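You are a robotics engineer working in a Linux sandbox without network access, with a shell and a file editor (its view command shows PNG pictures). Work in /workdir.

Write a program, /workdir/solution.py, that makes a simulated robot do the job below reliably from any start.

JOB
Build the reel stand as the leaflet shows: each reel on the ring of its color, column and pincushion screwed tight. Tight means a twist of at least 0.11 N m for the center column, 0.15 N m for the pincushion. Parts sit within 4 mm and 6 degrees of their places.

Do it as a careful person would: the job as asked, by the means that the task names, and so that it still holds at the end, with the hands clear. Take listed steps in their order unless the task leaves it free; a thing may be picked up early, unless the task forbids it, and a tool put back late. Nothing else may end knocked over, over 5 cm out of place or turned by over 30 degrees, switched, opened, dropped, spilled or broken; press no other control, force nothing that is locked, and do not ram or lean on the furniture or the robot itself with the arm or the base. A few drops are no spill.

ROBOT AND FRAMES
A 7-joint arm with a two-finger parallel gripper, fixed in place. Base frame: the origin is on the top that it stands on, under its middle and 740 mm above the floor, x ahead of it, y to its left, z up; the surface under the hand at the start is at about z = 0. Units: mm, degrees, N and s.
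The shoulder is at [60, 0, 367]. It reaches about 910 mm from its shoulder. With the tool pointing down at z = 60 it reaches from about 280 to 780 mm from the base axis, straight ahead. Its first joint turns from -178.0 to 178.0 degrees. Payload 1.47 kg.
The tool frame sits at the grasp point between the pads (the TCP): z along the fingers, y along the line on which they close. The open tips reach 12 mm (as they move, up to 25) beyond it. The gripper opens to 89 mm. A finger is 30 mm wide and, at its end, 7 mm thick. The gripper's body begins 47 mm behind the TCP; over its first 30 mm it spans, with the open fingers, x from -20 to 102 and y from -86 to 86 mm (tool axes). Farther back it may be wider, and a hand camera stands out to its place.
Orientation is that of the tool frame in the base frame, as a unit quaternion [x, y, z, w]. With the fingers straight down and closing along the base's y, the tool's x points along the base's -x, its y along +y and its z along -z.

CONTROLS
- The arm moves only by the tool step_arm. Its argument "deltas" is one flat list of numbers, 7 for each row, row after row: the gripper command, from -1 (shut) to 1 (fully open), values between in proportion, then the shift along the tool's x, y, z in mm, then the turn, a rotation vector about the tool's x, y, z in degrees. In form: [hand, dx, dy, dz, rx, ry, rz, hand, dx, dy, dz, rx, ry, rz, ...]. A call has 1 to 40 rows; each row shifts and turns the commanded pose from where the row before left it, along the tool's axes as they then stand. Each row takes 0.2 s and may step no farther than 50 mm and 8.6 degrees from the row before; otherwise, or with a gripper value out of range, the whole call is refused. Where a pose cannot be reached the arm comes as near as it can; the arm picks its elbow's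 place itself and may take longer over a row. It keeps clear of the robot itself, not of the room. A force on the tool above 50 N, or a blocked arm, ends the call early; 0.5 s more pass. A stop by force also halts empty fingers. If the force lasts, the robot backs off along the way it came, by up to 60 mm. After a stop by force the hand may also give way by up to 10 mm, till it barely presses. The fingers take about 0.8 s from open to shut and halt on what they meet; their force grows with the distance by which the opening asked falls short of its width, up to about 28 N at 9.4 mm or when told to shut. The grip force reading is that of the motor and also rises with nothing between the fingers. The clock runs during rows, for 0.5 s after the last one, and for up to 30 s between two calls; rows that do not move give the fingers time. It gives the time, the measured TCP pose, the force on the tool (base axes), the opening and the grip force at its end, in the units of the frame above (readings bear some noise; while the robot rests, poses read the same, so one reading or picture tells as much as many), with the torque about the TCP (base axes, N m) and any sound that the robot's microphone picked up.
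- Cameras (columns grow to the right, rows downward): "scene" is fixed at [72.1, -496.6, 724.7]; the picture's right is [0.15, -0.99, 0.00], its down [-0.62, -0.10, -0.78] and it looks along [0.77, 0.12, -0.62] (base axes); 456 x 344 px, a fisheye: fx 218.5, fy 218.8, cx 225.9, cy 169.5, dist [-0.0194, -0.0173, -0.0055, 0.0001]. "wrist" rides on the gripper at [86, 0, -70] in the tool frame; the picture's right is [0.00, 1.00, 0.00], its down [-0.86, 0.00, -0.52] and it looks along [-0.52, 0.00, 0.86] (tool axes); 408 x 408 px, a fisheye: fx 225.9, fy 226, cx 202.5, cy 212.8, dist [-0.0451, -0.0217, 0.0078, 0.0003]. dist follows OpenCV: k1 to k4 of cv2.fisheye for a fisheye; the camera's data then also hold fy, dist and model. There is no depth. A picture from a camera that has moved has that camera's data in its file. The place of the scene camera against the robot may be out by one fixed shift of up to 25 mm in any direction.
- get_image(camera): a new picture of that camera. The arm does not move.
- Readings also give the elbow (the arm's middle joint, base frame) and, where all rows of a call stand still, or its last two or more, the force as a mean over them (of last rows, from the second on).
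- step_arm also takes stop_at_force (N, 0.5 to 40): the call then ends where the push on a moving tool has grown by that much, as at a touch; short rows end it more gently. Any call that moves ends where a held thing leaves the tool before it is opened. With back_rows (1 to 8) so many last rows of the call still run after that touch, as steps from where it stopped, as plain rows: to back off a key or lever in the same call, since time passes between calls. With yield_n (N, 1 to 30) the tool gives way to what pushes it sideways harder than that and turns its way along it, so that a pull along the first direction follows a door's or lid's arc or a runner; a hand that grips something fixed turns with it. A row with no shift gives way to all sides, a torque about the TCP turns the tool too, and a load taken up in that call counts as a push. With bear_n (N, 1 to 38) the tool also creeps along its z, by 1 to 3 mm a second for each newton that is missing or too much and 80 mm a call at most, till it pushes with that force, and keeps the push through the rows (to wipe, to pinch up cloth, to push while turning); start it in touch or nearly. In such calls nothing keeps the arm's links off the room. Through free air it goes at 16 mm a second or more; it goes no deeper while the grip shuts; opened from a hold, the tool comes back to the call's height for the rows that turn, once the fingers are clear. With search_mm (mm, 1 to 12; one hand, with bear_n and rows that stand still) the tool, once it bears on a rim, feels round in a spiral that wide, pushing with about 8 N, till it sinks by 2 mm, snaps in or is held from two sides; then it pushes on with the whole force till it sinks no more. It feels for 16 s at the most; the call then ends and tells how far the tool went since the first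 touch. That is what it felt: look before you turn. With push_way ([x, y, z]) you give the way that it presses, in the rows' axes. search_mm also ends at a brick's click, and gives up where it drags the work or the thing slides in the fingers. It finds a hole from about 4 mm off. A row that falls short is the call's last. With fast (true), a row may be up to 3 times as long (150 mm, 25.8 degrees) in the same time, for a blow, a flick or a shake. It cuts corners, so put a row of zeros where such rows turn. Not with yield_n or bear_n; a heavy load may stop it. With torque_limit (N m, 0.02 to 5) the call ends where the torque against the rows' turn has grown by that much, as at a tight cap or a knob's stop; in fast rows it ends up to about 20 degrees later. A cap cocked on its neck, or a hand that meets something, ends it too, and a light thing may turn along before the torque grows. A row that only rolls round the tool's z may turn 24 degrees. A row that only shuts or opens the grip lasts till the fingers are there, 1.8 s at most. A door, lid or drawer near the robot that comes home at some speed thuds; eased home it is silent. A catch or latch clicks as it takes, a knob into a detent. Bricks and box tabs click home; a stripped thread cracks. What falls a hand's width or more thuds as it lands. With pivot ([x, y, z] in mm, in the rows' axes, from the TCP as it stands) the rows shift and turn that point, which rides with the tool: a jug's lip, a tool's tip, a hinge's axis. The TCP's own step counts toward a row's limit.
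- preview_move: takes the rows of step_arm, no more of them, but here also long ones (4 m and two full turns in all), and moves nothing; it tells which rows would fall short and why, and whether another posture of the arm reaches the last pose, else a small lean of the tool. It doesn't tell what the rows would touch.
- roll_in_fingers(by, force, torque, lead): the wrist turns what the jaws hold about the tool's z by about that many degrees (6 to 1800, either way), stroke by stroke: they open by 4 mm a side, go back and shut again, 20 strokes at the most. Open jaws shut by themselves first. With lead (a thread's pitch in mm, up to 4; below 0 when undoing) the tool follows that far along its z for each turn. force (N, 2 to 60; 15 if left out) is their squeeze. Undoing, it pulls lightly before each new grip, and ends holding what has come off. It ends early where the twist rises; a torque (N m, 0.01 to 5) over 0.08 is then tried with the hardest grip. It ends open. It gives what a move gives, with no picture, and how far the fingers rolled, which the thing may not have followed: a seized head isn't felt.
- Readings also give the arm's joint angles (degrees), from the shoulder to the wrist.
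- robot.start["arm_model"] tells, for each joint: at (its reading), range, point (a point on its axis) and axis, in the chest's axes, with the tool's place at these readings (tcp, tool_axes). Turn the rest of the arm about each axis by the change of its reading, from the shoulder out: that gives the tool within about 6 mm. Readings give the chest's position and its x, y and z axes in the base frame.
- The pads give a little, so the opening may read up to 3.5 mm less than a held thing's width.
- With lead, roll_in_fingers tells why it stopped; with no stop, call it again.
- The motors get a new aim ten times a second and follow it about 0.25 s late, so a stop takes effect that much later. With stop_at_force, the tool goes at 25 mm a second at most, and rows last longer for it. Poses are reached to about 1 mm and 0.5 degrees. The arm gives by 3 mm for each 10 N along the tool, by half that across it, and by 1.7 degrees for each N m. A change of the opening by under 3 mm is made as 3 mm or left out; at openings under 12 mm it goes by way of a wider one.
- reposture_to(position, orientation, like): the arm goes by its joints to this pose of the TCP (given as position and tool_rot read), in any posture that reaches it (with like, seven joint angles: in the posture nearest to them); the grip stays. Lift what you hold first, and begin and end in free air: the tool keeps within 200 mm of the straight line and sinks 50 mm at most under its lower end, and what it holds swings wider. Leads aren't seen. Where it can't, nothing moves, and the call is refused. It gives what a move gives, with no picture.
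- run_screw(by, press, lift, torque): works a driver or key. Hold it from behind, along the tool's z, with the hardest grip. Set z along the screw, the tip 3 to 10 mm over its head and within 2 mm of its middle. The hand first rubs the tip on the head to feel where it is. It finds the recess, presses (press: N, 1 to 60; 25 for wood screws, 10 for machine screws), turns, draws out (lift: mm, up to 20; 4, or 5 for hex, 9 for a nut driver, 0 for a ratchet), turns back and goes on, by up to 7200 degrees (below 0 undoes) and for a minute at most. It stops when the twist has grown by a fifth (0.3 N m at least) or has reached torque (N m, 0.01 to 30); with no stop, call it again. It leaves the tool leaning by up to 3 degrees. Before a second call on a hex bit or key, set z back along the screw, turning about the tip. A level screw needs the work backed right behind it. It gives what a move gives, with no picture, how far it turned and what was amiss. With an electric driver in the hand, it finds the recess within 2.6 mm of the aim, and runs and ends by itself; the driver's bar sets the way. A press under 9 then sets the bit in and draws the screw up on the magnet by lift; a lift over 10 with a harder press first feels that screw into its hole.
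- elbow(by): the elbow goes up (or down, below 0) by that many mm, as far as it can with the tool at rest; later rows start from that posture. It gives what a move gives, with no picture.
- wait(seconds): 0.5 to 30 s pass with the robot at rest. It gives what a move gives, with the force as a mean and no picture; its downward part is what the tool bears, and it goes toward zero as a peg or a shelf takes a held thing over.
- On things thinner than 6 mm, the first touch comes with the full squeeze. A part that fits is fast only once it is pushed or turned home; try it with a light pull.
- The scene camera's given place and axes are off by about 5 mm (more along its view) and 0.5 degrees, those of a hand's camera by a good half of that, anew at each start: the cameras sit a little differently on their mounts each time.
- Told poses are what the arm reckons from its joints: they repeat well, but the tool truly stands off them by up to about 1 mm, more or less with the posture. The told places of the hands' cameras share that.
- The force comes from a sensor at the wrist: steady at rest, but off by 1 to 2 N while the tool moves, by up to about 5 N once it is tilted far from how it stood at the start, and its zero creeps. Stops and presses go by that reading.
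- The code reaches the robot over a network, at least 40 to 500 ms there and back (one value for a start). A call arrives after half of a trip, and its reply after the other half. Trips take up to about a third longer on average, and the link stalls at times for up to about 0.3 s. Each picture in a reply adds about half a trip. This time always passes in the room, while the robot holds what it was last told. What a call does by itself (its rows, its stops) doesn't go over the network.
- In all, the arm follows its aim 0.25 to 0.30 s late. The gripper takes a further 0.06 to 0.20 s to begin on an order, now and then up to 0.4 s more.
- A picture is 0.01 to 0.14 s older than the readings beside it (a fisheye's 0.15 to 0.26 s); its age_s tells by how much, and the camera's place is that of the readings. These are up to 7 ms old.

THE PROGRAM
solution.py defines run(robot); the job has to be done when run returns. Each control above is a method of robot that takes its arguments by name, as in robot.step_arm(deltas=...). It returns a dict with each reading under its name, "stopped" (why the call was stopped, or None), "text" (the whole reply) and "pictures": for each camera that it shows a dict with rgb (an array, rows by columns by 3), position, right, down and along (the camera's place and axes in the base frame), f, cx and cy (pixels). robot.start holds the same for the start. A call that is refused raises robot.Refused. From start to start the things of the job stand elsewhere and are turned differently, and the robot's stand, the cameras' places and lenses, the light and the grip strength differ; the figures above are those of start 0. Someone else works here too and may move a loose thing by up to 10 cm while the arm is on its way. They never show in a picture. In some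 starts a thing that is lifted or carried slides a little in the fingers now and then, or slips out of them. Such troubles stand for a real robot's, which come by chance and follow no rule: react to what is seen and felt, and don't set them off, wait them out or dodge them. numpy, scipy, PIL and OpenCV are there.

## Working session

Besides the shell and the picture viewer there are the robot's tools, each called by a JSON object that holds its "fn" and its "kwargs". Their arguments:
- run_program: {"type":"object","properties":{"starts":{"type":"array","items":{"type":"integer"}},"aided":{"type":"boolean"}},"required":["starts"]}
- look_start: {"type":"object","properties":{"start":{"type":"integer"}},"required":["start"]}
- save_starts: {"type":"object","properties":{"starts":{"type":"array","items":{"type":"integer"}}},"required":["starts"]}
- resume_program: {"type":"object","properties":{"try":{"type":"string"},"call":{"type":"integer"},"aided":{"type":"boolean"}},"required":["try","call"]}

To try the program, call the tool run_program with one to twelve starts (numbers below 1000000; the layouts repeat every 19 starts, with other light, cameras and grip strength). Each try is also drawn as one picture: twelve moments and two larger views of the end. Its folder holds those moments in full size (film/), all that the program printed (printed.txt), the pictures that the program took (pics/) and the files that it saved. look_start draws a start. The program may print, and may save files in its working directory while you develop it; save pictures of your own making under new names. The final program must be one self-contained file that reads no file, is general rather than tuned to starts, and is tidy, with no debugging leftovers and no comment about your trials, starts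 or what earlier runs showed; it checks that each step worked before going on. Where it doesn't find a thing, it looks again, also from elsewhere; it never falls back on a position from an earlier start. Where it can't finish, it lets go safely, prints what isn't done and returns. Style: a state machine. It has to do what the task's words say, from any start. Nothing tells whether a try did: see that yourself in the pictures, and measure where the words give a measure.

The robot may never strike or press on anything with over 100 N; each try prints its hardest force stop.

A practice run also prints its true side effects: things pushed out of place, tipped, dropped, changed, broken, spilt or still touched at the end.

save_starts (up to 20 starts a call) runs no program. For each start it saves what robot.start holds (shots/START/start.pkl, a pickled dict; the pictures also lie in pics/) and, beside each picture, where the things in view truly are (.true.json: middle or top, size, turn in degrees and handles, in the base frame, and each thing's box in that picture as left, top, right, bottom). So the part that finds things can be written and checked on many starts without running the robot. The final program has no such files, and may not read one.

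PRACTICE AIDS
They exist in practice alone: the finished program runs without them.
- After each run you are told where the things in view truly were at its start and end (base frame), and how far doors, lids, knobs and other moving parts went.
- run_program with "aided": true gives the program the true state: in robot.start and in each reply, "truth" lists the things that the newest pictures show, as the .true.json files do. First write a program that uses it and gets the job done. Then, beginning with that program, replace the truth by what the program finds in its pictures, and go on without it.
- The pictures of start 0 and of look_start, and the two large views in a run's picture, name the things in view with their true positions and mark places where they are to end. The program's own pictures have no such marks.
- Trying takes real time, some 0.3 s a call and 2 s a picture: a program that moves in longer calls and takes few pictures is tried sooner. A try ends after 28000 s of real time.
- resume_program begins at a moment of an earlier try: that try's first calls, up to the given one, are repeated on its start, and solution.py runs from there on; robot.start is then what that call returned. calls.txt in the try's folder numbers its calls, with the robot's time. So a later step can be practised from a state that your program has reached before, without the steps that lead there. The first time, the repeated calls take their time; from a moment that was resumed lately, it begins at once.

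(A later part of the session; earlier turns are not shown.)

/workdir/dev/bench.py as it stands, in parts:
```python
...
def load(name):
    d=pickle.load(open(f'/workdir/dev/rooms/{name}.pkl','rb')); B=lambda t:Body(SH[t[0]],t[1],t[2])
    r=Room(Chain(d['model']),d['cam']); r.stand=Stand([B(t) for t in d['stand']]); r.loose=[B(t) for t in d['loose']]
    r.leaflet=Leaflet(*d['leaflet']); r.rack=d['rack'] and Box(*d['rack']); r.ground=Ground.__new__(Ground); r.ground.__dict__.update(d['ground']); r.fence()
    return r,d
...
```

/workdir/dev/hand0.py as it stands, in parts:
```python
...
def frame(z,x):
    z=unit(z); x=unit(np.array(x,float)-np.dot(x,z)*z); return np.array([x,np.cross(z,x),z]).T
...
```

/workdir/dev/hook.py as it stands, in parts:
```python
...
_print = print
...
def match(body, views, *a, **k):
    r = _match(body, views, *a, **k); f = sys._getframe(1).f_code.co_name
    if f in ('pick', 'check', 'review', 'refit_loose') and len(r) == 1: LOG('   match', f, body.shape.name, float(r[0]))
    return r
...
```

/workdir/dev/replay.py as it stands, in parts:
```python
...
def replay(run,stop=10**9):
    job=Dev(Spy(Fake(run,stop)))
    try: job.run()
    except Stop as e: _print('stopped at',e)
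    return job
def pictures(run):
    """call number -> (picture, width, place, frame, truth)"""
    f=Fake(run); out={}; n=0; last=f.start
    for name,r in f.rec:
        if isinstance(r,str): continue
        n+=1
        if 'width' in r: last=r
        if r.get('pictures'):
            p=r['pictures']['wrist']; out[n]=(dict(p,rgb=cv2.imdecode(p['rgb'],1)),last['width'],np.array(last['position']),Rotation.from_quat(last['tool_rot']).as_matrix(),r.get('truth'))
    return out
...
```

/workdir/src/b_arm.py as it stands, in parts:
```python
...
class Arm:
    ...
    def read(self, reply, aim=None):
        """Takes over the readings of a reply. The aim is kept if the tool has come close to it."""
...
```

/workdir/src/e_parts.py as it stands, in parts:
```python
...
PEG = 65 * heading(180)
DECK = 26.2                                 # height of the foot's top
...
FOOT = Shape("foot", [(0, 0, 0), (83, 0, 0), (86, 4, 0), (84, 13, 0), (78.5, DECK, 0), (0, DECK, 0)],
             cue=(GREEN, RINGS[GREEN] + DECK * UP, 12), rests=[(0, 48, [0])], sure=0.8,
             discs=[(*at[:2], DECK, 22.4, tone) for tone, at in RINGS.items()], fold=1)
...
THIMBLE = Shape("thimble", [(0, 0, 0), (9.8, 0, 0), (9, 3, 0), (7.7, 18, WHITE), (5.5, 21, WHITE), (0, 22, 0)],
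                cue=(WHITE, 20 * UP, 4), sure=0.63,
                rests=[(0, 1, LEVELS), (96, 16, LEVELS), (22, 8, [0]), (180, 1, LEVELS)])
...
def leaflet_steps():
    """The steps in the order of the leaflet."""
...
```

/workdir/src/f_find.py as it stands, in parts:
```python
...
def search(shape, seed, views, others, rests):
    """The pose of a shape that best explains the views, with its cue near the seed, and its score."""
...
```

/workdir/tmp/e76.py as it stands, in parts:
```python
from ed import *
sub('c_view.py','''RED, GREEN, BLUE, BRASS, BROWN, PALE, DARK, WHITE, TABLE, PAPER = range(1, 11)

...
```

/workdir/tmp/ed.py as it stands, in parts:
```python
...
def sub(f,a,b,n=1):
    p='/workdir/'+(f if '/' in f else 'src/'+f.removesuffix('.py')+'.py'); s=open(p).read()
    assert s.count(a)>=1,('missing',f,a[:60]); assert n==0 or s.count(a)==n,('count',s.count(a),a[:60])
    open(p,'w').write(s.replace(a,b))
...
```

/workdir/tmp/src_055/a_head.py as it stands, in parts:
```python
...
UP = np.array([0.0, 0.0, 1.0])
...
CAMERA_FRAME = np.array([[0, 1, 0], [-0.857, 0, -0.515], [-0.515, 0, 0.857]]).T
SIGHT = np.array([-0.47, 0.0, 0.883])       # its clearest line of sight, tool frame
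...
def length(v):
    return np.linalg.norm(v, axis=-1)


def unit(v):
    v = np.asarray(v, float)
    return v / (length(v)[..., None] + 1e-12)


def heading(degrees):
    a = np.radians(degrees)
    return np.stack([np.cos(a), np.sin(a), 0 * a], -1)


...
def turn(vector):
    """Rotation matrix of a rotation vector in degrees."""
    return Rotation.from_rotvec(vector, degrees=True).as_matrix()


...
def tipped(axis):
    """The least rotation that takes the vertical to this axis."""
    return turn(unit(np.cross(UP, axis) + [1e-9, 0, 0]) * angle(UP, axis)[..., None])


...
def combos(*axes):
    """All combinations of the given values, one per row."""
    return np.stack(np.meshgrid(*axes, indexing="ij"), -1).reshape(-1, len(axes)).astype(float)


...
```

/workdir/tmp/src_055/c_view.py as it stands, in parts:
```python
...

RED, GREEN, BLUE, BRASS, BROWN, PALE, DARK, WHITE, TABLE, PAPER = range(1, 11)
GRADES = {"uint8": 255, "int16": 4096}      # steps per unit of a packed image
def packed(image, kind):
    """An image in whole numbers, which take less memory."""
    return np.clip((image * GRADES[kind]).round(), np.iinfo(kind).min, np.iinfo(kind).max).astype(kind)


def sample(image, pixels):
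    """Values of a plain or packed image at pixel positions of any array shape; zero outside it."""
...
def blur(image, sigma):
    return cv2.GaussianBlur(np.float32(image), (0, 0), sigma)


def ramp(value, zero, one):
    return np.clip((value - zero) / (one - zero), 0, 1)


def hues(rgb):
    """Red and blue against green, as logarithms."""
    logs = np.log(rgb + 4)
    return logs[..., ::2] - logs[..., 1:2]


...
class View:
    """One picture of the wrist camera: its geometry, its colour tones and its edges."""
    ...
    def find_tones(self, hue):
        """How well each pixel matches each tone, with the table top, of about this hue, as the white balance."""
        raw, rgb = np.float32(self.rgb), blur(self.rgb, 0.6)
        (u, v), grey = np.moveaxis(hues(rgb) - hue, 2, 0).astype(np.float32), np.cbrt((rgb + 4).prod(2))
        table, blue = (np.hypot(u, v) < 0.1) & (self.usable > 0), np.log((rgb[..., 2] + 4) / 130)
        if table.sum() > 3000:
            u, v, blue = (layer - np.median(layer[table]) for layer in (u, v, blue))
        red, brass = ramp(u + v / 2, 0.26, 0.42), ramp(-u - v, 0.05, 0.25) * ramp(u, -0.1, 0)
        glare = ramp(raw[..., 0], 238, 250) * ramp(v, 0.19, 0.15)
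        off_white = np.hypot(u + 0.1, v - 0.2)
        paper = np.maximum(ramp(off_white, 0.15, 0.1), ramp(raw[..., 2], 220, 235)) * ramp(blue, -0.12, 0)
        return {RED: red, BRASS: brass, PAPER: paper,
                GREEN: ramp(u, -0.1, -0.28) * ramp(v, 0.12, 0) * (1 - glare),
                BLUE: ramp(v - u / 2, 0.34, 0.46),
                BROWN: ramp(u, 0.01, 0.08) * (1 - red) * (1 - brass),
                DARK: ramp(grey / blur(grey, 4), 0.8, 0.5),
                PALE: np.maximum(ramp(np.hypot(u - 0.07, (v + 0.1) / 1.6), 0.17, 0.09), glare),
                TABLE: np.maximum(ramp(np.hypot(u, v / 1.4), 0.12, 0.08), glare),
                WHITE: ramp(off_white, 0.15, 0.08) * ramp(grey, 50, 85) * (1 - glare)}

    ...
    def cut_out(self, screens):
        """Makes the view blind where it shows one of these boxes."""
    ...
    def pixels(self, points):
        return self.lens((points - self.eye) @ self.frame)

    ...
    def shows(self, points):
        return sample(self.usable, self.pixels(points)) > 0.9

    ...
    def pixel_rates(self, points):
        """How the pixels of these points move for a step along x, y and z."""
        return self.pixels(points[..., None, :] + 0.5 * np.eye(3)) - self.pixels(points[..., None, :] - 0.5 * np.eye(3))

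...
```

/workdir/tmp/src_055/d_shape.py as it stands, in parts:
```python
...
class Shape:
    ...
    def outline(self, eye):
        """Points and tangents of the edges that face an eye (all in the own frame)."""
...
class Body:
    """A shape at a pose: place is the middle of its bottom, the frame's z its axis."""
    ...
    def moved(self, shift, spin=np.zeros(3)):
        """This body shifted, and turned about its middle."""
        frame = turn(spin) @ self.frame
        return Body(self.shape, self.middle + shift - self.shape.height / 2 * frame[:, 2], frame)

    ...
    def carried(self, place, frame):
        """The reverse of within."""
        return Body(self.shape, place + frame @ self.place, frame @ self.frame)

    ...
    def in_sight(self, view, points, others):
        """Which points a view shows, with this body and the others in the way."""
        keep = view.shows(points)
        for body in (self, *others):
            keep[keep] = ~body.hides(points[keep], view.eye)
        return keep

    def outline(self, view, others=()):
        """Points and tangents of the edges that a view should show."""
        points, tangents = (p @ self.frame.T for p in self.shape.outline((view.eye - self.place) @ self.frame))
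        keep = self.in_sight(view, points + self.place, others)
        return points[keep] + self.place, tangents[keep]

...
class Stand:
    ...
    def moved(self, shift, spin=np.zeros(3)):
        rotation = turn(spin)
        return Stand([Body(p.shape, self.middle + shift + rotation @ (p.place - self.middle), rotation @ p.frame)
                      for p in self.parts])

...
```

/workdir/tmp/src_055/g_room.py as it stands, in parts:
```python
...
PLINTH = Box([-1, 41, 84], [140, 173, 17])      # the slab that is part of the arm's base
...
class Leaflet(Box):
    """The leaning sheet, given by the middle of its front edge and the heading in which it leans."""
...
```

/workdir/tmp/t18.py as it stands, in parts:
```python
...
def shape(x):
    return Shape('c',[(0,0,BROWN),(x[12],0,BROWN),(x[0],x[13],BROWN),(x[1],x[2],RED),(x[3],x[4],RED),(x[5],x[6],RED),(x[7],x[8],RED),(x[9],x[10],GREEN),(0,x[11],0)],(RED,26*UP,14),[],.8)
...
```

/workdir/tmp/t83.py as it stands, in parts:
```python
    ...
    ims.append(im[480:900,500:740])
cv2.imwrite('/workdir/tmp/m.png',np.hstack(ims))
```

```bash
cd /workdir; export OMP_NUM_THREADS=1; cat > tmp/t85.py <<'E'
"""triples of views taken in locate/seek/pick/check for the thimble, with its truth -> tmp/thim/*.pkl"""
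exec(open('/workdir/dev/replay.py').read())
import re
os.makedirs('/workdir/tmp/thim',exist_ok=True)
for d in sorted(glob.glob('/workdir/runs/'+sys.argv[1])):
    if not os.path.exists(d+'/rec.pkl'): continue
    run=d.split('/')[-1]; L=open(d+'/log.txt').read().split('\n')
    try:
        ml=[l for l in L if l.startswith('  mount')][-1]; mount=np.array(eval(ml.split('mount')[1].split(']')[0]+']'))
        lf=re.search(r'array\(\[([^\]]*)\]\), (-?\d+)',ml); leaflet=(np.array(eval('['+lf[1]+']')),float(lf[2]))
        hue=np.array(eval([l for l in L if l.startswith('  hue')][-1][5:]))
    except Exception as e: continue
    states=[(int(m[1]),m[2],m[3]) for l in L if (m:=re.match(r'\[(\d+) \d+s\] (\w+) (.*)',l))]
    start,rec=pickle.load(open(d+'/rec.pkl','rb')); P={}; n=0; last=start
    for name,r in rec:
        if isinstance(r,str): continue
        n+=1
        if 'width' in r: last=r
        if r.get('pictures'): P[n]=dict(pic=r['pictures']['wrist'],width=last['width'],truth=r.get('truth') or [],n=n)
    out=[]
    for (a,st,nm),(b,_,_) in zip(states,states[1:]):
        if nm=='thimble' and st in('locate','seek','pick'):
            pics=[P[k] for k in sorted(P) if a<k<=b][:3]
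            if pics: 
                T=[t for p in pics for t in p['truth'] if t['name']=='thimble']
                out.append(dict(run=run,a=a,state=st,pics=pics,truth=T[0] if T else None,drift=length(np.array(T[0]['centre'])-T[-1]['centre']) if T else 0))
    pickle.dump(dict(mount=mount,leaflet=leaflet,hue=hue,sets=out,start=start.get('truth')),open(f'/workdir/tmp/thim/{run}.pkl','wb'))
    _print(run,len(out),sum(1 for s in out if s['truth']),end='; ')
_print(out[-1]['truth'])
E
python3 tmp/t85.py '058*'; python3 tmp/t85.py '04[89]*' | tail -c 100;  python3 tmp/t85.py '05[035]*' | tail -c 600; du -sh tmp/thim
```

```text
058_start1002 140 140; 058_start151 45 45; 058_start152 40 40; 058_start153 124 99; 058_start154 231 149; 058_start155 193 193; 058_start156 215 167; 058_start157 133 133; 058_start158 101 101; 058_start159 89 89; {'name': 'thimble', 'centre': [200.0, -44.0, 9.0], 'size': [20.0, 19.0, 22.0], 'yaw': -99.0, 'tilt': 96, 'foot_top_z': [-6.0, 24.0]}
153.0, -89.0, 19.0], 'size': [20.0, 19.0, 22.0], 'yaw': 53.0, 'tilt': 0, 'foot_top_z': [8.0, 31.0]}
050_start120 2 2; 050_start121 2 2; 050_start122 2 2; 050_start123 2 2; 050_start124 2 2; 050_start126 2 2; 050_start127 2 2; 050_start128 4 4; 050_start129 2 2; 050_start130 2 2; 050_start131 2 2; 050_start132 2 2; 053_start133 2 2; 053_start134 2 2; 053_start135 6 6; 053_start136 2 2; 053_start137 2 2; 053_start138 6 6; 053_start142 2 2; 053_start147 4 4; 053_start148 2 2; 053_start150 2 2; 055_start1001 2 2; 055_start1002 4 4; {'name': 'thimble', 'centre': [390.0, 330.0, 11.0], 'size': [20.0, 19.0, 22.0], 'yaw': 133.0, 'tilt': 0, 'foot_top_z': [0.0, 23.0]}
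888M	tmp/thim
```

```bash
cd /workdir; export OMP_NUM_THREADS=1; cat > dev/thim.py <<'E'
exec(open('/workdir/dev/replay.py').read())
def sets(pattern,states=('locate',),dedupe=True):
    for f in sorted(glob.glob(f'/workdir/tmp/thim/{pattern}.pkl')):
        d=pickle.load(open(f,'rb')); seen=set()
        for s in d['sets']:
            if s['state'] not in states or not s['truth'] or s['drift']>1.5: continue
            s.update(mount=d['mount'],hue=d['hue'],leaflet=Leaflet(*d['leaflet']),T=np.array(s['truth']['centre']))
            p=s['pics'][0]['pic']; e,a=np.array(p['position']),np.array(p['along'])
            s['aim']=aim(s); key=(tuple(s['T']),tuple((s['aim']/30).round()))
            if dedupe and key in seen: continue
            seen.add(key); yield s
def aim(s):
    A=[];b=[]
    for q in s['pics']:
        p=q['pic']; F=np.array([p[k] for k in('right','down','along')]).T; w=F@(SIGHT@CAMERA_FRAME); M=np.eye(3)-np.outer(w,w); A.append(M); b.append(M@p['position'])
    A.append(0.05*np.outer(UP,UP)); b.append(0.05*15*UP)
    return np.linalg.lstsq(np.vstack(A),np.hstack(b),rcond=None)[0]
def views(s): return [View(dict(q['pic'],rgb=cv2.imdecode(q['pic']['rgb'],1)),q['width'],s['mount'],s['hue']).cut_out([PLINTH,s['leaflet']]) for q in s['pics']]
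def crop(v,T,r=22,k=5,bodies=()):
    p=v.pixels(T); M=np.float32([[k,0,k*(r-p[0])],[0,k,k*(r-p[1])]]); im=cv2.warpAffine(v.rgb[...,::-1],M,(2*r*k,2*r*k),flags=cv2.INTER_CUBIC)
    for b,c in bodies:
        for q in v.pixels(b.outline(v)[0]): cv2.circle(im,tuple((k*(q-p+r)).round().astype(int)),1,c,-1)
    return im
E
cat > tmp/t86.py <<'E'
exec(open('/workdir/dev/thim.py').read())
S=[s for s in sets('058*') if length((s['aim']-s['T'])[:2])<25 and s['truth']['tilt']>5]
_print(len(S)); import collections; _print(collections.Counter(s['truth']['tilt'] for s in S))
rows=[]; done=collections.Counter()
for s in S:
    if done[s['run'],s['truth']['tilt']>150]>=2 : continue
    done[s['run'],s['truth']['tilt']>150]+=1
    ims=[crop(v,s['T'],22,4) for v in views(s)]
    if len(ims)<3: continue
    im=np.hstack(ims); cv2.putText(im,f"{s['run'][9:]} {s['a']} t{s['truth']['tilt']} y{s['truth']['yaw']}",(3,14),0,0.5,(0,255,255),1); rows.append(im)
while len(rows)%3: rows.append(0*rows[0])
cv2.imwrite('/workdir/tmp/m.png',np.vstack([np.hstack(rows[i:i+3]) for i in range(0,len(rows),3)]))
E
python3 tmp/t86.py
```

```text
116
Counter({96: 64, 98: 32, 180: 18, 97: 2})
```

View /workdir/tmp/m.png

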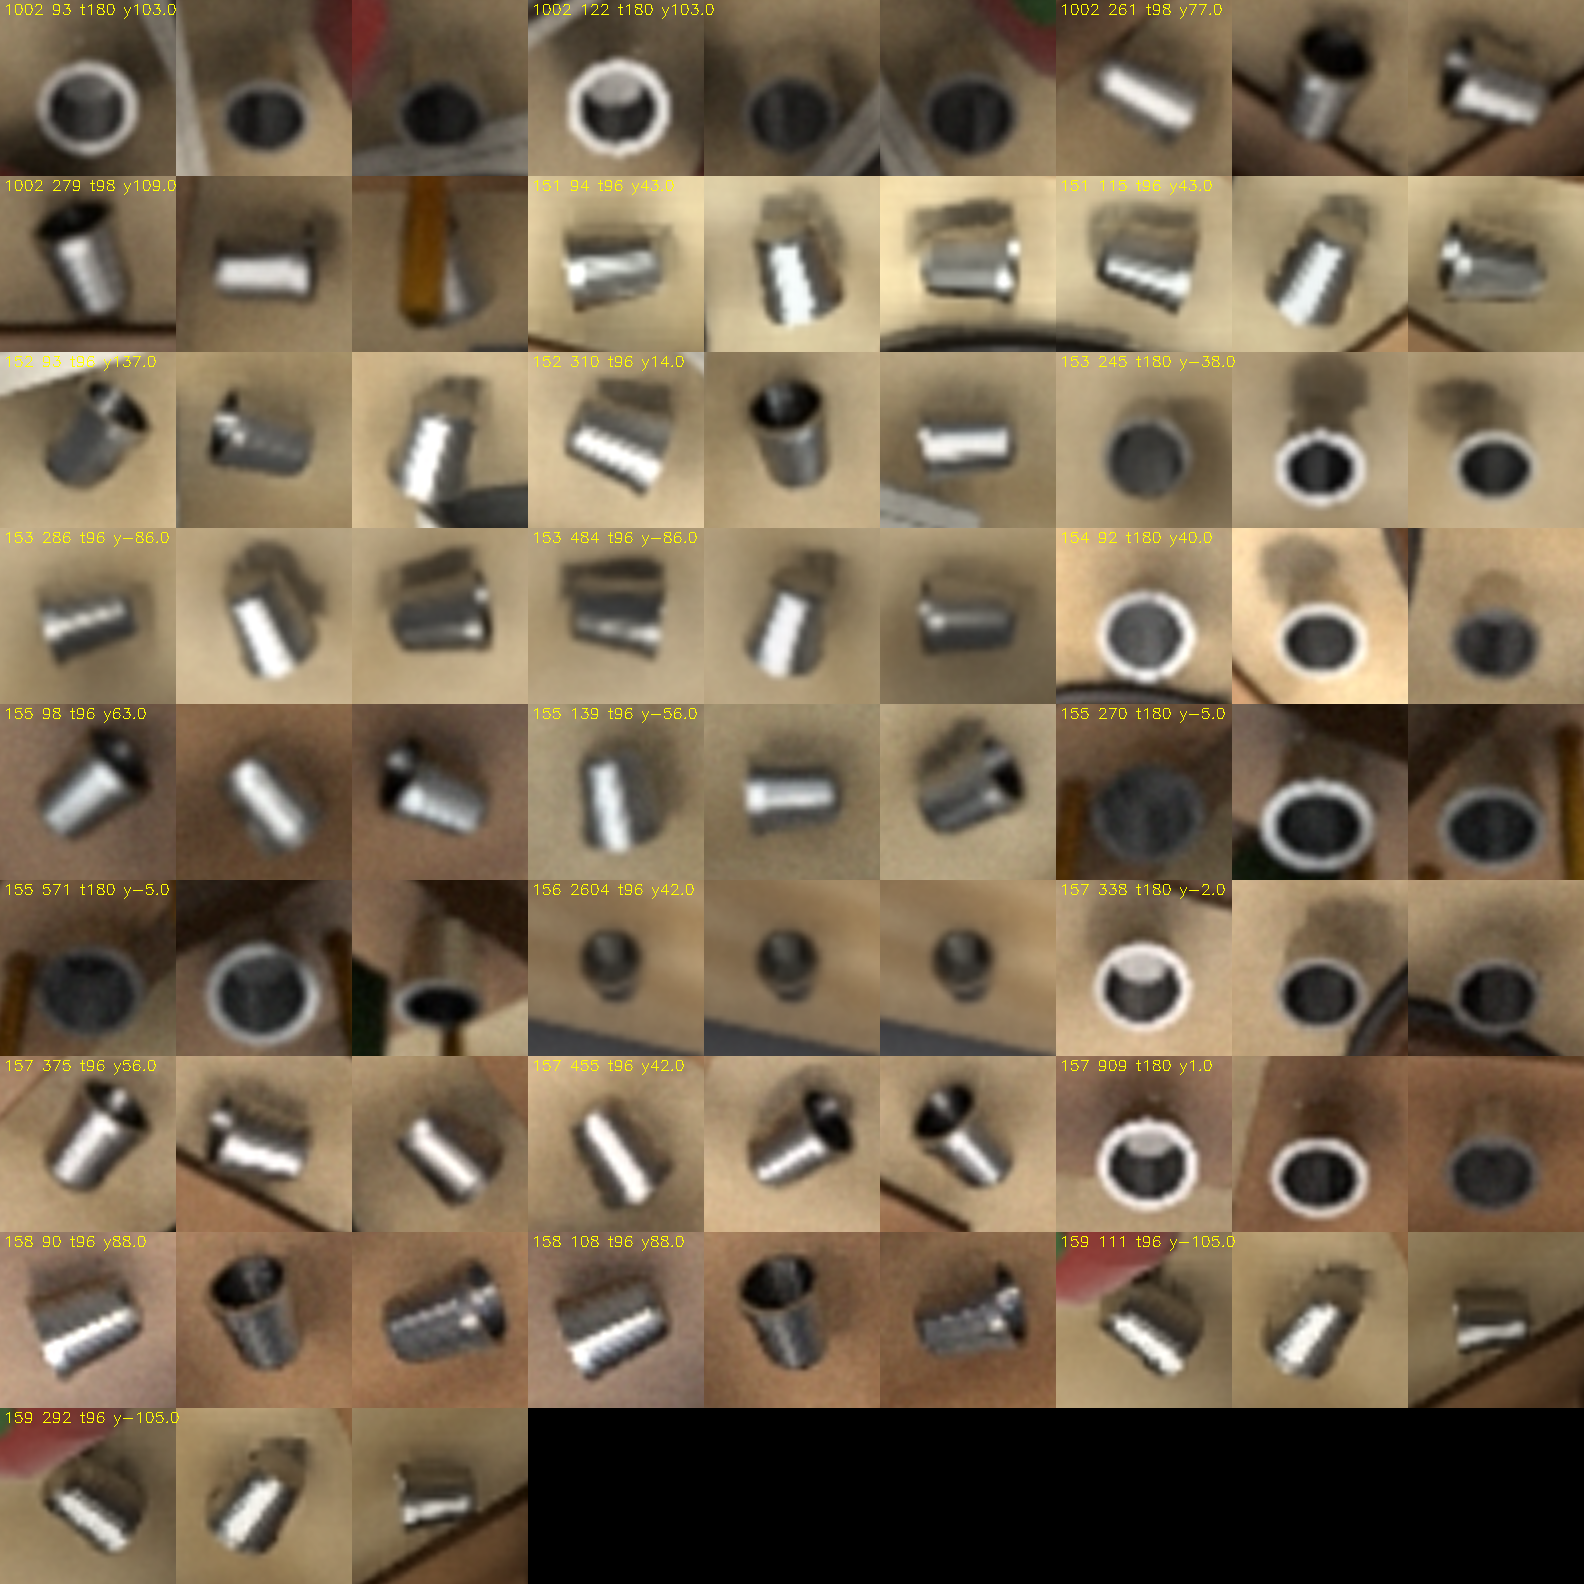

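```bash
cd /workdir; export OMP_NUM_THREADS=1; cat > tmp/sheen.py <<'E'
exec(open('/workdir/dev/thim.py').read())
STEEL=11; PAR=dict(lo=0.09,hi=0.19,r0=-0.1,r1=0.2,R=19)
_ft=View.find_tones
def find_tones(self,hue):
    t=_ft(self,hue)
    raw, rgb = np.float32(self.rgb), blur(self.rgb, 0.6)
    (u, v) = np.moveaxis(hues(rgb) - hue, 2, 0).astype(np.float32)
    table = (np.hypot(u, v) < 0.1) & (self.usable > 0)
    if table.sum() > 3000: u, v = (layer - np.median(layer[table]) for layer in (u, v))
    glare = ramp(raw[..., 0], 238, 250) * ramp(v, 0.19, 0.15)
    t[STEEL]=ramp(v-u/2,PAR['lo'],PAR['hi'])*(1-glare)*(1-t[GREEN])*ramp(u,0.12,0.04); self.uv=u,v
    return t
View.find_tones=find_tones
def facets(shape):
    out=[]
    for k,(a,b) in enumerate(zip(shape.corners,shape.corners[1:])):
        run=b-a; n=unit(run[::-1]*[1,-1]); c=int(length(run)/2)+1
        for r,h in a+np.outer((np.arange(c)+.5)/c,run):
            W=heading(np.linspace(0,360,int(np.pi*r)+3,endpoint=False))
            out+=[(*(r*w+h*UP),*(n[0]*w+n[1]*UP),2*np.pi*r*length(run)/c/len(W),k==0) for w in W]
    return np.array(out)
FAC=facets(THIMBLE)
def sheen(body,view,others=()):
    P=body.place+FAC[:,:3]@body.frame.T; N=FAC[:,3:6]@body.frame.T; to=unit(view.eye-P); f=(to*N).sum(1)
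    w=FAC[:,6]*np.maximum(f,0)*np.maximum(ramp(2*f*N[:,2]-to[:,2],PAR['r0'],PAR['r1']),FAC[:,7]); k=w>0
    k[k]=body.in_sight(view,P[k],others); return P[k],w[k]
def dice(body,views,others=(),shifts=np.zeros((1,3))):
    both,total=np.zeros(len(shifts)),40+np.zeros(len(shifts))
    g=combos(*[np.arange(-18,19,3)]*2,[0]); g=g[length(g)<PAR['R']]
    for view in views:
        P,w=sheen(body,view,others); D=body.middle+g@tipped(unit(view.eye-body.middle)).T
        mv=shifts@view.pixel_rates(body.middle)
        both+=sample(view.tones[STEEL],view.pixels(P)+mv[:,None])@w
        total+=w.sum()+9*sample(view.tones[STEEL],view.pixels(D)+mv[:,None]).sum(1)
    return 2*both/total
def polish(body,views,others=()):
    for step in (2,1,.5):
        sh=combos(*[np.arange(-2,3)*step]*3); cands=[body.moved(0,s*step*UP) for s in ((0,-5,5,-10,10) if 30<body.tilt<150 else (0,))]
        sc=np.array([dice(b,views,others,sh) for b in cands]); k,j=np.unravel_index(sc.argmax(),sc.shape); body=cands[k].moved(sh[j])
    return sc.max(),body
def hyps(seed,views,others=()):
    out=[]
    for tilt,count in ((0,1),(180,1),(97,12)):
        best=[]
        for yaw in np.arange(count)*360/count:
            fr=turn(yaw*UP)@turn([0,tilt,0]); b=Body(THIMBLE,seed-fr@(11*UP),fr); b=b.moved(-b.lowest*UP)
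            sh=combos(*[np.arange(-9,10,3)]*2,(0,8,17,26)); s=dice(b,views,others,sh); best.append((s.max(),b.moved(sh[s.argmax()])))
        out+=[polish(b,views,others) for _,b in sorted(best,key=lambda t:-t[0])[:3]]
    return out
E
cat > tmp/t87.py <<'E'
exec(open('/workdir/tmp/sheen.py').read())
import collections
S=[s for pat in ('058*','053*') for s in sets(pat) if length((s['aim']-s['T'])[:2])<25 and len(s['pics'])==3]
rows=[]; done=collections.Counter()
for s in S:
    key=s['run'],round(s['truth']['tilt']/90)
    if done[key]>=1 or (key[1]==0 and len([k for k in done if k[1]==0 and done[k]])>5): continue
    done[key]+=1; V=views(s); H=hyps(s['T']+[3,-2,0],V); sc,b=max(H,key=lambda t:t[0])
    _print(s['run'][9:],s['a'],s['truth']['tilt'],'->',round(b.tilt),(b.middle-s['T']).round(1),[round(float(h[0]),2) for h in H])
    ims=[]
    for v in V:
        im=crop(v,s['T'],20,3); p=v.pixels(s['T']); M=np.float32([[3,0,3*(20-p[0])],[0,3,3*(20-p[1])]]); m=np.dstack([cv2.warpAffine(v.tones[STEEL],M,(120,120))]*3)
        for q,w in zip(*sheen(b,v)):
            if w>.7: cv2.circle(m,tuple((3*(v.pixels(q)-p+20)).round().astype(int)),1,(0,0,255),-1)
        ims+=[im,m]
    im=np.hstack(ims); cv2.putText(im,f"{s['run'][9:]} {s['a']} t{s['truth']['tilt']}",(3,14),0,0.5,(0,255,255),1); rows.append(im)
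while len(rows)%2: rows.append(0*rows[0])
cv2.imwrite('/workdir/tmp/m.png',np.vstack([np.hstack(rows[i:i+2]) for i in range(0,len(rows),2)]))
E
time python3 tmp/t87.py
```

```text
1002 51 0 -> 0 [0.  0.5 1. ] [0.76, 0.64, 0.54, 0.54, 0.54]
1002 93 180 -> 180 [ 0. -1.  1.] [0.51, 0.82, 0.73, 0.7, 0.73]
1002 261 98 -> 97 [ 4.   1.  -0.5] [0.57, 0.71, 0.77, 0.76, 0.77]
151 54 0 -> 0 [0.5 0.  1.5] [0.8, 0.62, 0.6, 0.6, 0.6]
151 94 96 -> 97 [-0.5  0.  -0. ] [0.58, 0.72, 0.84, 0.84, 0.73]
152 50 0 -> 0 [-0.5  0.5  2. ] [0.74, 0.61, 0.6, 0.6, 0.6]
152 93 96 -> 97 [ 0.   1.  -0.5] [0.57, 0.7, 0.73, 0.78, 0.73]
153 58 0 -> 0 [-0.5  0.   1. ] [0.74, 0.61, 0.57, 0.57, 0.57]
153 245 180 -> 180 [ 0.5  0.  -1.5] [0.53, 0.86, 0.75, 0.75, 0.71]
153 286 96 -> 97 [ 1.5 -0.5 -0.5] [0.58, 0.73, 0.82, 0.82, 0.74]
154 51 0 -> 0 [0.  0.5 0.5] [0.81, 0.7, 0.59, 0.59, 0.59]
154 92 180 -> 180 [ 0.5 -0.5 -0.5] [0.5, 0.85, 0.7, 0.69, 0.68]
155 55 0 -> 0 [-0.5 -0.5  1. ] [0.81, 0.75, 0.65, 0.65, 0.65]
155 98 96 -> 97 [-1.   0.5 -0.5] [0.55, 0.72, 0.82, 0.77, 0.82]
155 270 180 -> 180 [1.  0.  0.5] [0.51, 0.86, 0.53, 0.53, 0.55]
156 2604 96 -> 97 [-5.   5.  -2.5] [0.59, 0.44, 0.75, 0.68, 0.75]
157 338 180 -> 180 [0.  0.5 0. ] [0.48, 0.81, 0.68, 0.7, 0.7]
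157 375 96 -> 97 [-0.5  0.5  0.5] [0.56, 0.7, 0.82, 0.78, 0.82]
158 90 96 -> 97 [ 4.5  0.  -1.5] [0.55, 0.68, 0.76, 0.76, 0.76]
159 111 96 -> 97 [-0.5  1.  -0. ] [0.61, 0.7, 0.86, 0.86, 0.85]
real	0m14.274s
user	0m13.472s
sys	0m0.463s
```

View /workdir/tmp/m.png

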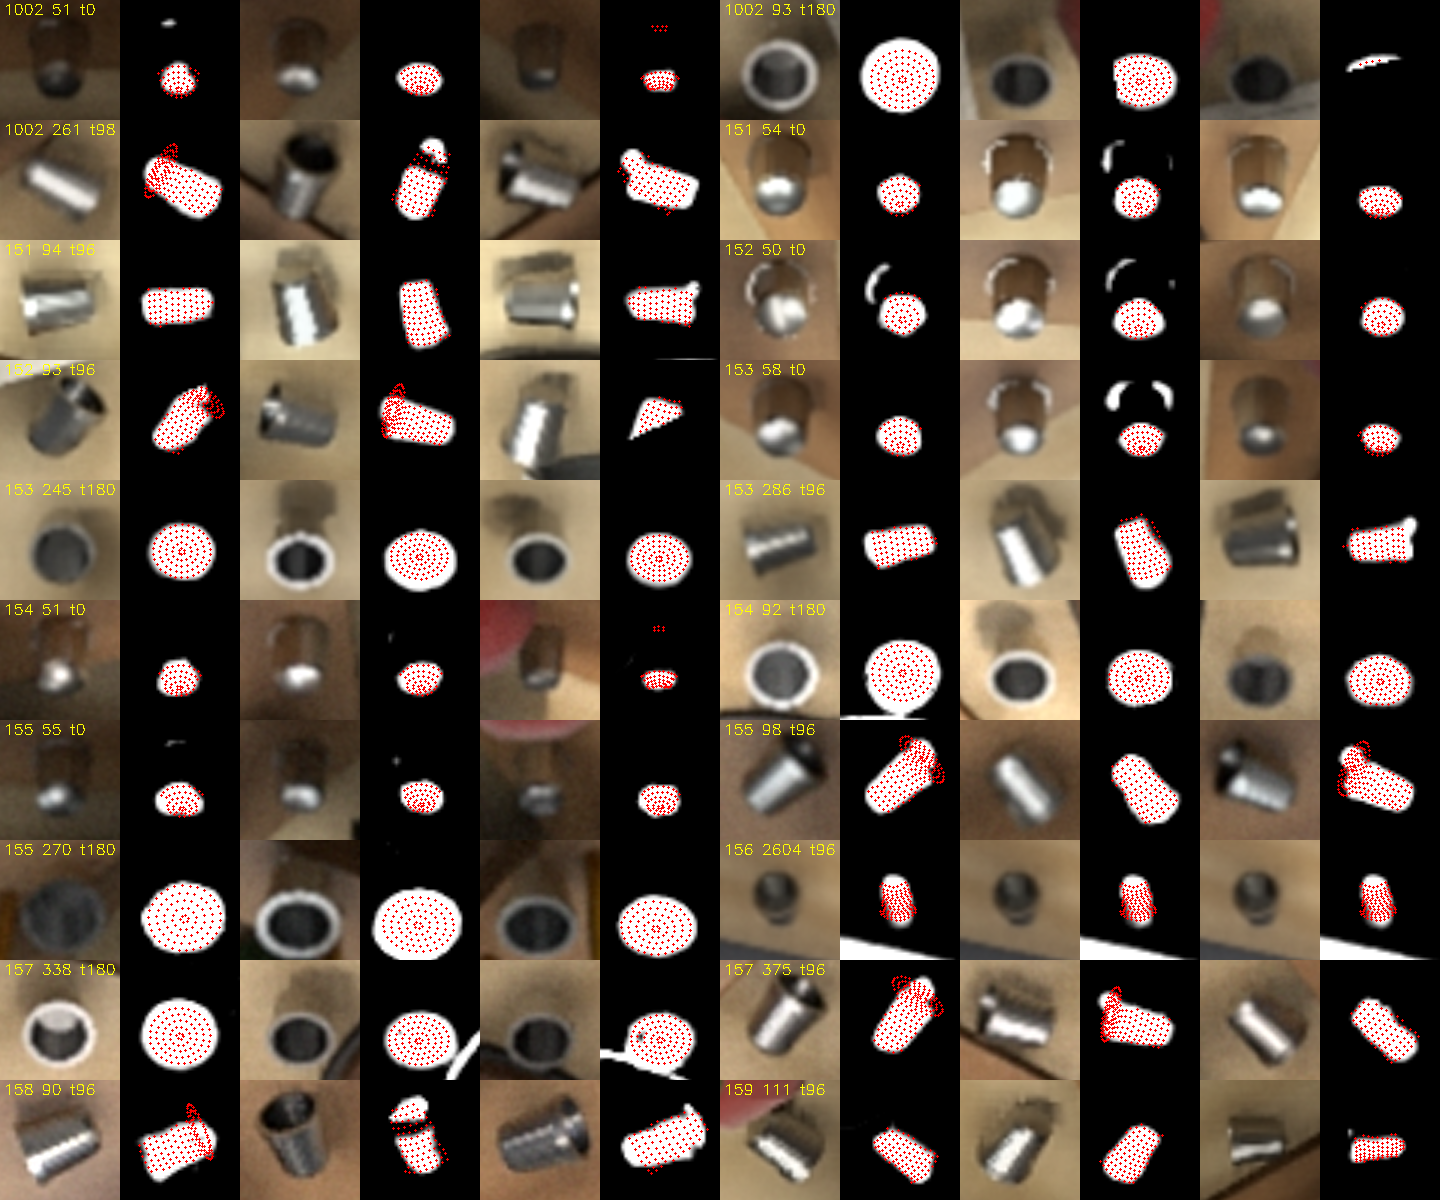

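```bash
cd /workdir; export OMP_NUM_THREADS=1; cat > tmp/t88.py <<'E'
"""cache small: for each close triple keep crops only via full views (packed) -> evaluate variants"""
exec(open('/workdir/tmp/sheen.py').read())
import collections
S=[s for pat in ('058*','053*','050*','049*') for s in sets(pat) if length((s['aim']-s['T'])[:2])<25 and len(s['pics'])==3]
def variant(v,k):
    u,w=v.uv; rgb=blur(v.rgb,.6); grey=np.cbrt((rgb+4).prod(2)); us=v.usable/255
    if not hasattr(v,'base'): v.base=v.tones[STEEL]/255
    dark=ramp(grey/blur(grey,k[0]),k[1],k[2])*us
    v.tones[STEEL]=packed(np.maximum(v.base,dark),'uint8'); v.tones[12]=packed(dark,'uint8')
MOUTH=0
_dice=dice
def dice2(body,views,others=(),shifts=np.zeros((1,3))):
    both,total=np.zeros(len(shifts)),40+np.zeros(len(shifts))
    g=combos(*[np.arange(-18,19,3)]*2,[0]); g=g[length(g)<PAR['R']]
    for view in views:
        P=body.place+FAC[:,:3]@body.frame.T; N=FAC[:,3:6]@body.frame.T; to=unit(view.eye-P); f=(to*N).sum(1)
        w=FAC[:,6]*np.maximum(f,0)*np.maximum(ramp(2*f*N[:,2]-to[:,2],PAR['r0'],PAR['r1']),FAC[:,7]); k=w>0; k[k]=view.shows(P[k])
        P,w,m=P[k],w[k],FAC[k,7]; D=body.middle+g@tipped(unit(view.eye-body.middle)).T
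        mv=shifts@view.pixel_rates(body.middle); px=view.pixels(P)+mv[:,None]
        both+=sample(view.tones[STEEL],px)@w+MOUTH*(sample(view.tones[12],px)-.3)@(w*m)
        total+=w.sum()+9*sample(view.tones[STEEL],view.pixels(D)+mv[:,None]).sum(1)
    return 2*both/total
dice=dice2
res=collections.defaultdict(list)
for s in S:
    V=views(s); cls=round(s['truth']['tilt']/90)
    for name,k,m in (('plain',(4,0.01,0.0),0),('d4',(4,.8,.5),0),('d4m',(4,.8,.5),.5),('d8',(8,.55,.35),0),('d8m',(8,.55,.35),.5)):
        if cls==0 and name in('d4','d8'): continue
        for v in V: variant(v,k)
        MOUTH=m; H=hyps(s['T']+[3,-2,0],V); sc,b=max(H,key=lambda t:t[0])
        res[name,cls].append((s['run'][9:],s['a'],round(b.tilt/90)==cls,length((b.middle-s['T'])[:2]),(b.middle-s['T'])[2],sc,sc-max([h[0] for h in H if round(h[1].tilt/90)!=cls])))
for k,r in sorted(res.items()):
    a=np.array([x[2:] for x in r],float); _print(k,len(r),'class wrong',int((a[:,0]==0).sum()),'xy>2.5',int((a[:,1]>2.5).sum()),'xy50/90',np.percentile(a[:,1],[50,90]).round(1),'z',np.percentile(a[:,2],[5,50,95]).round(1),'score',np.percentile(a[:,3],[0,5,50]).round(2).tolist(),'margin',np.percentile(a[:,4],[5,50]).round(2).tolist())
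pickle.dump(dict(res),open('/workdir/tmp/r88.pkl','wb'))
E
time timeout 570 python3 tmp/t88.py
```

```text
('d4', 1) 98 class wrong 3 xy>2.5 6 xy50/90 [1.  1.5] z [-1. -0.  2.] score [0.69, 0.71, 0.8] margin [0.02, 0.12]
('d4', 2) 18 class wrong 0 xy>2.5 0 xy50/90 [1.  1.6] z [-1.6 -0.5  1. ] score [0.75, 0.76, 0.82] margin [0.08, 0.1]
('d4m', 0) 57 class wrong 2 xy>2.5 1 xy50/90 [0.7 1.2] z [0.5 1.  2.5] score [0.57, 0.64, 0.71] margin [0.01, 0.08]
('d4m', 1) 98 class wrong 0 xy>2.5 3 xy50/90 [0.7 1.4] z [-0.5 -0.   1.6] score [0.66, 0.73, 0.81] margin [0.11, 0.2]
('d4m', 2) 18 class wrong 0 xy>2.5 0 xy50/90 [1.  1.4] z [-1.6 -0.5  1. ] score [0.73, 0.73, 0.81] margin [0.07, 0.14]
('d8', 1) 98 class wrong 3 xy>2.5 5 xy50/90 [1.  1.6] z [-0.5 -0.   2. ] score [0.7, 0.73, 0.81] margin [0.03, 0.12]
('d8', 2) 18 class wrong 0 xy>2.5 0 xy50/90 [1.  1.2] z [-1.6 -0.5  1.1] score [0.79, 0.8, 0.83] margin [0.09, 0.11]
('d8m', 0) 57 class wrong 0 xy>2.5 0 xy50/90 [0.7 1.1] z [0.5 1.5 2.5] score [0.62, 0.68, 0.76] margin [0.07, 0.16]
('d8m', 1) 98 class wrong 0 xy>2.5 3 xy50/90 [0.9 1.4] z [-0.5 -0.   2. ] score [0.67, 0.73, 0.81] margin [0.14, 0.24]
('d8m', 2) 18 class wrong 0 xy>2.5 0 xy50/90 [1.  1.2] z [-1.6 -0.8  1.1] score [0.73, 0.74, 0.78] margin [0.04, 0.11]
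('plain', 0) 57 class wrong 0 xy>2.5 0 xy50/90 [0.7 1.2] z [0.5 1.5 2.5] score [0.65, 0.7, 0.77] margin [0.03, 0.11]
('plain', 1) 98 class wrong 2 xy>2.5 14 xy50/90 [1.1 4.1] z [-1.5 -0.   2.5] score [0.7, 0.73, 0.8] margin [0.04, 0.09]
('plain', 2) 18 class wrong 0 xy>2.5 0 xy50/90 [1.  1.5] z [-1.6 -0.5  1.1] score [0.81, 0.81, 0.84] margin [0.09, 0.11]
real	3m53.031s
user	3m50.712s
sys	0m0.428s
```

```bash
cd /workdir; export OMP_NUM_THREADS=1; sed -i "s/st in('locate','seek','pick')/st in('locate','seek','pick','check')/" tmp/t85.py; (python3 tmp/t85.py '058*' >/dev/null; python3 tmp/t85.py '04[289]*' >/dev/null) & python3 tmp/t85.py '05[035]*' >/dev/null; wait
cd tmp; python3 - <<'E'
from ed import *
sub('c_view.py','DARK, WHITE, TABLE, PAPER = range(1, 11)','DARK, WHITE, TABLE, PAPER, STEEL, HOLLOW = range(1, 13)',1)
sub('c_view.py','''        return {RED: red, BRASS: brass, PAPER: paper,
                GREEN: ramp(u, -0.1, -0.28) * ramp(v, 0.12, 0) * (1 - glare),
''','''        green, hollow = ramp(u, -0.1, -0.28) * ramp(v, 0.12, 0), ramp(grey / blur(grey, 8), 0.55, 0.35)
        neutral = np.interp(v - u / 2, [0.09, 0.19, 0.5, 0.7], [0, 1, 1, 0]) * ramp(u, 0.12, 0.04) * (1 - green)
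        return {RED: red, BRASS: brass, PAPER: paper, GREEN: green * (1 - glare),
                HOLLOW: hollow, STEEL: np.maximum(neutral * (1 - glare), hollow),
''',1)
E
cd ..; cat > dev/sheen.py <<'E'
def facets(shape):
    out=[]
    for k,(a,b) in enumerate(zip(shape.corners,shape.corners[1:])):
        run=b-a; n=unit(run[::-1]*[1,-1]); c=int(length(run)/2)+1
        for r,h in a+np.outer((np.arange(c)+.5)/c,run):
            W=heading(np.linspace(0,360,int(np.pi*r)+3,endpoint=False))
            out+=[(*(r*w+h*UP),*(n[0]*w+n[1]*UP),2*np.pi*r*length(run)/c/len(W),k==0) for w in W]
    return np.array(out)
FAC=facets(THIMBLE); PAR=dict(R=19,r0=-.1,r1=.2)
def dice(body,views,others=(),shifts=np.zeros((1,3))):
    both,total=np.zeros(len(shifts)),40+np.zeros(len(shifts))
    g=combos(*[np.arange(-27,28,3)]*2,[0]); g=g[length(g)<PAR['R']]
    for view in views:
        P=body.place+FAC[:,:3]@body.frame.T; N=FAC[:,3:6]@body.frame.T; to=unit(view.eye-P); f=(to*N).sum(1)
        w=FAC[:,6]*np.maximum(f,0)*np.maximum(ramp(2*f*N[:,2]-to[:,2],PAR['r0'],PAR['r1']),FAC[:,7]); k=w>0; k[k]=body.in_sight(view,P[k],others)
        P,w,m=P[k],w[k],FAC[k,7]; D=body.middle+g@tipped(unit(view.eye-body.middle)).T
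        mv=shifts@view.pixel_rates(body.middle); px=view.pixels(P)+mv[:,None]
        both+=sample(view.tones[STEEL],px)@w+.5*(sample(view.tones[HOLLOW],px)-.3)@(w*m)
        total+=w.sum()+9*sample(view.tones[STEEL],view.pixels(D)+mv[:,None]).sum(1)
    return 2*both/total
E
cat > tmp/t89.py <<'E'
exec(open('/workdir/dev/thim.py').read()); exec(open('/workdir/dev/sheen.py').read())
rows=[]; R=[]
for s in sets('0*',('check',),False):
    foot=[t for q in s['pics'] for t in q['truth'] if t['name']=='stand foot']
    if not foot: continue
    fb=Body(FOOT,np.array(foot[0]['centre'])*[1,1,0],turn(foot[0]['yaw']*UP))
    # foot yaw convention: find the offset that puts the peg at the thimble
    fb=fb.moved(0,90*UP); V=views(s); seat=Body(THIMBLE,PEG+DECK*UP).carried(fb.place,fb.frame); on=length(seat.middle-s['T'])<3
    others=[fb]+[Body(st.shape,st.spot+st.home*UP).carried(fb.place,fb.frame) for st in leaflet_steps()[:7] if not s['run'].startswith('058')]
    sh=combos(*[np.arange(-2,2.1,1)]*2,[0]); o=match(seat,V,others,sh).max(); d=dice(seat,V,others,sh).max()
    R.append((on,o,d))
    if on and min(o,d)<0.5 or not on: _print(s['run'],s['a'],on,round(o,2),round(d,2))
    if on and d<.5 and len(rows)<8:
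        ims=[]
        for v in V[:2]:
            p=v.pixels(s['T']); M=np.float32([[3,0,3*(30-p[0])],[0,3,3*(30-p[1])]]); ims+=[crop(v,s['T'],30,3),np.dstack([cv2.warpAffine(v.tones[STEEL],M,(180,180))]*3)]
        rows.append(np.hstack(ims))
R=np.array(R); _print(len(R),np.percentile(R[R[:,0]>0,1:],[0,5,25,50],axis=0).round(2).tolist())
while len(rows)%2: rows.append(0*rows[0])
if rows: cv2.imwrite('/workdir/tmp/m.png',np.vstack([np.hstack(rows[i:i+2]) for i in range(0,len(rows),2)]))
E
python3 tmp/t89.py | tail -40
```

```text
048_start101 574 False 0.61 0.55
048_start102 609 True 0.61 0.47
048_start103 666 True 0.62 0.47
048_start107 638 True 0.65 0.49
048_start108 592 True 0.69 0.48
048_start90 805 True 0.48 0.54
049_start109 807 True 0.45 0.53
049_start109 873 True 0.46 0.55
049_start113 721 True 0.72 0.48
049_start114 576 True 0.63 0.41
049_start115 588 True 0.66 0.42
049_start118 572 True 0.65 0.46
050_start120 594 True 0.65 0.5
050_start121 606 True 0.61 0.49
050_start122 879 True 0.63 0.48
050_start123 702 True 0.64 0.46
050_start124 684 True 0.67 0.45
050_start128 785 True 0.5 0.53
050_start129 791 True 0.64 0.49
050_start131 763 True 0.63 0.49
050_start132 674 True 0.67 0.46
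053_start133 582 True 0.56 0.41
053_start134 641 True 0.67 0.48
053_start137 627 True 0.65 0.5
053_start142 573 True 0.69 0.49
058_start152 292 False 0.11 0.02
058_start154 84 False 0.1 0.0
058_start156 80 False 0.15 0.04
058_start157 366 False 0.11 0.0
50 [[0.45, 0.41], [0.48, 0.43], [0.6, 0.48], [0.63, 0.52]]
```

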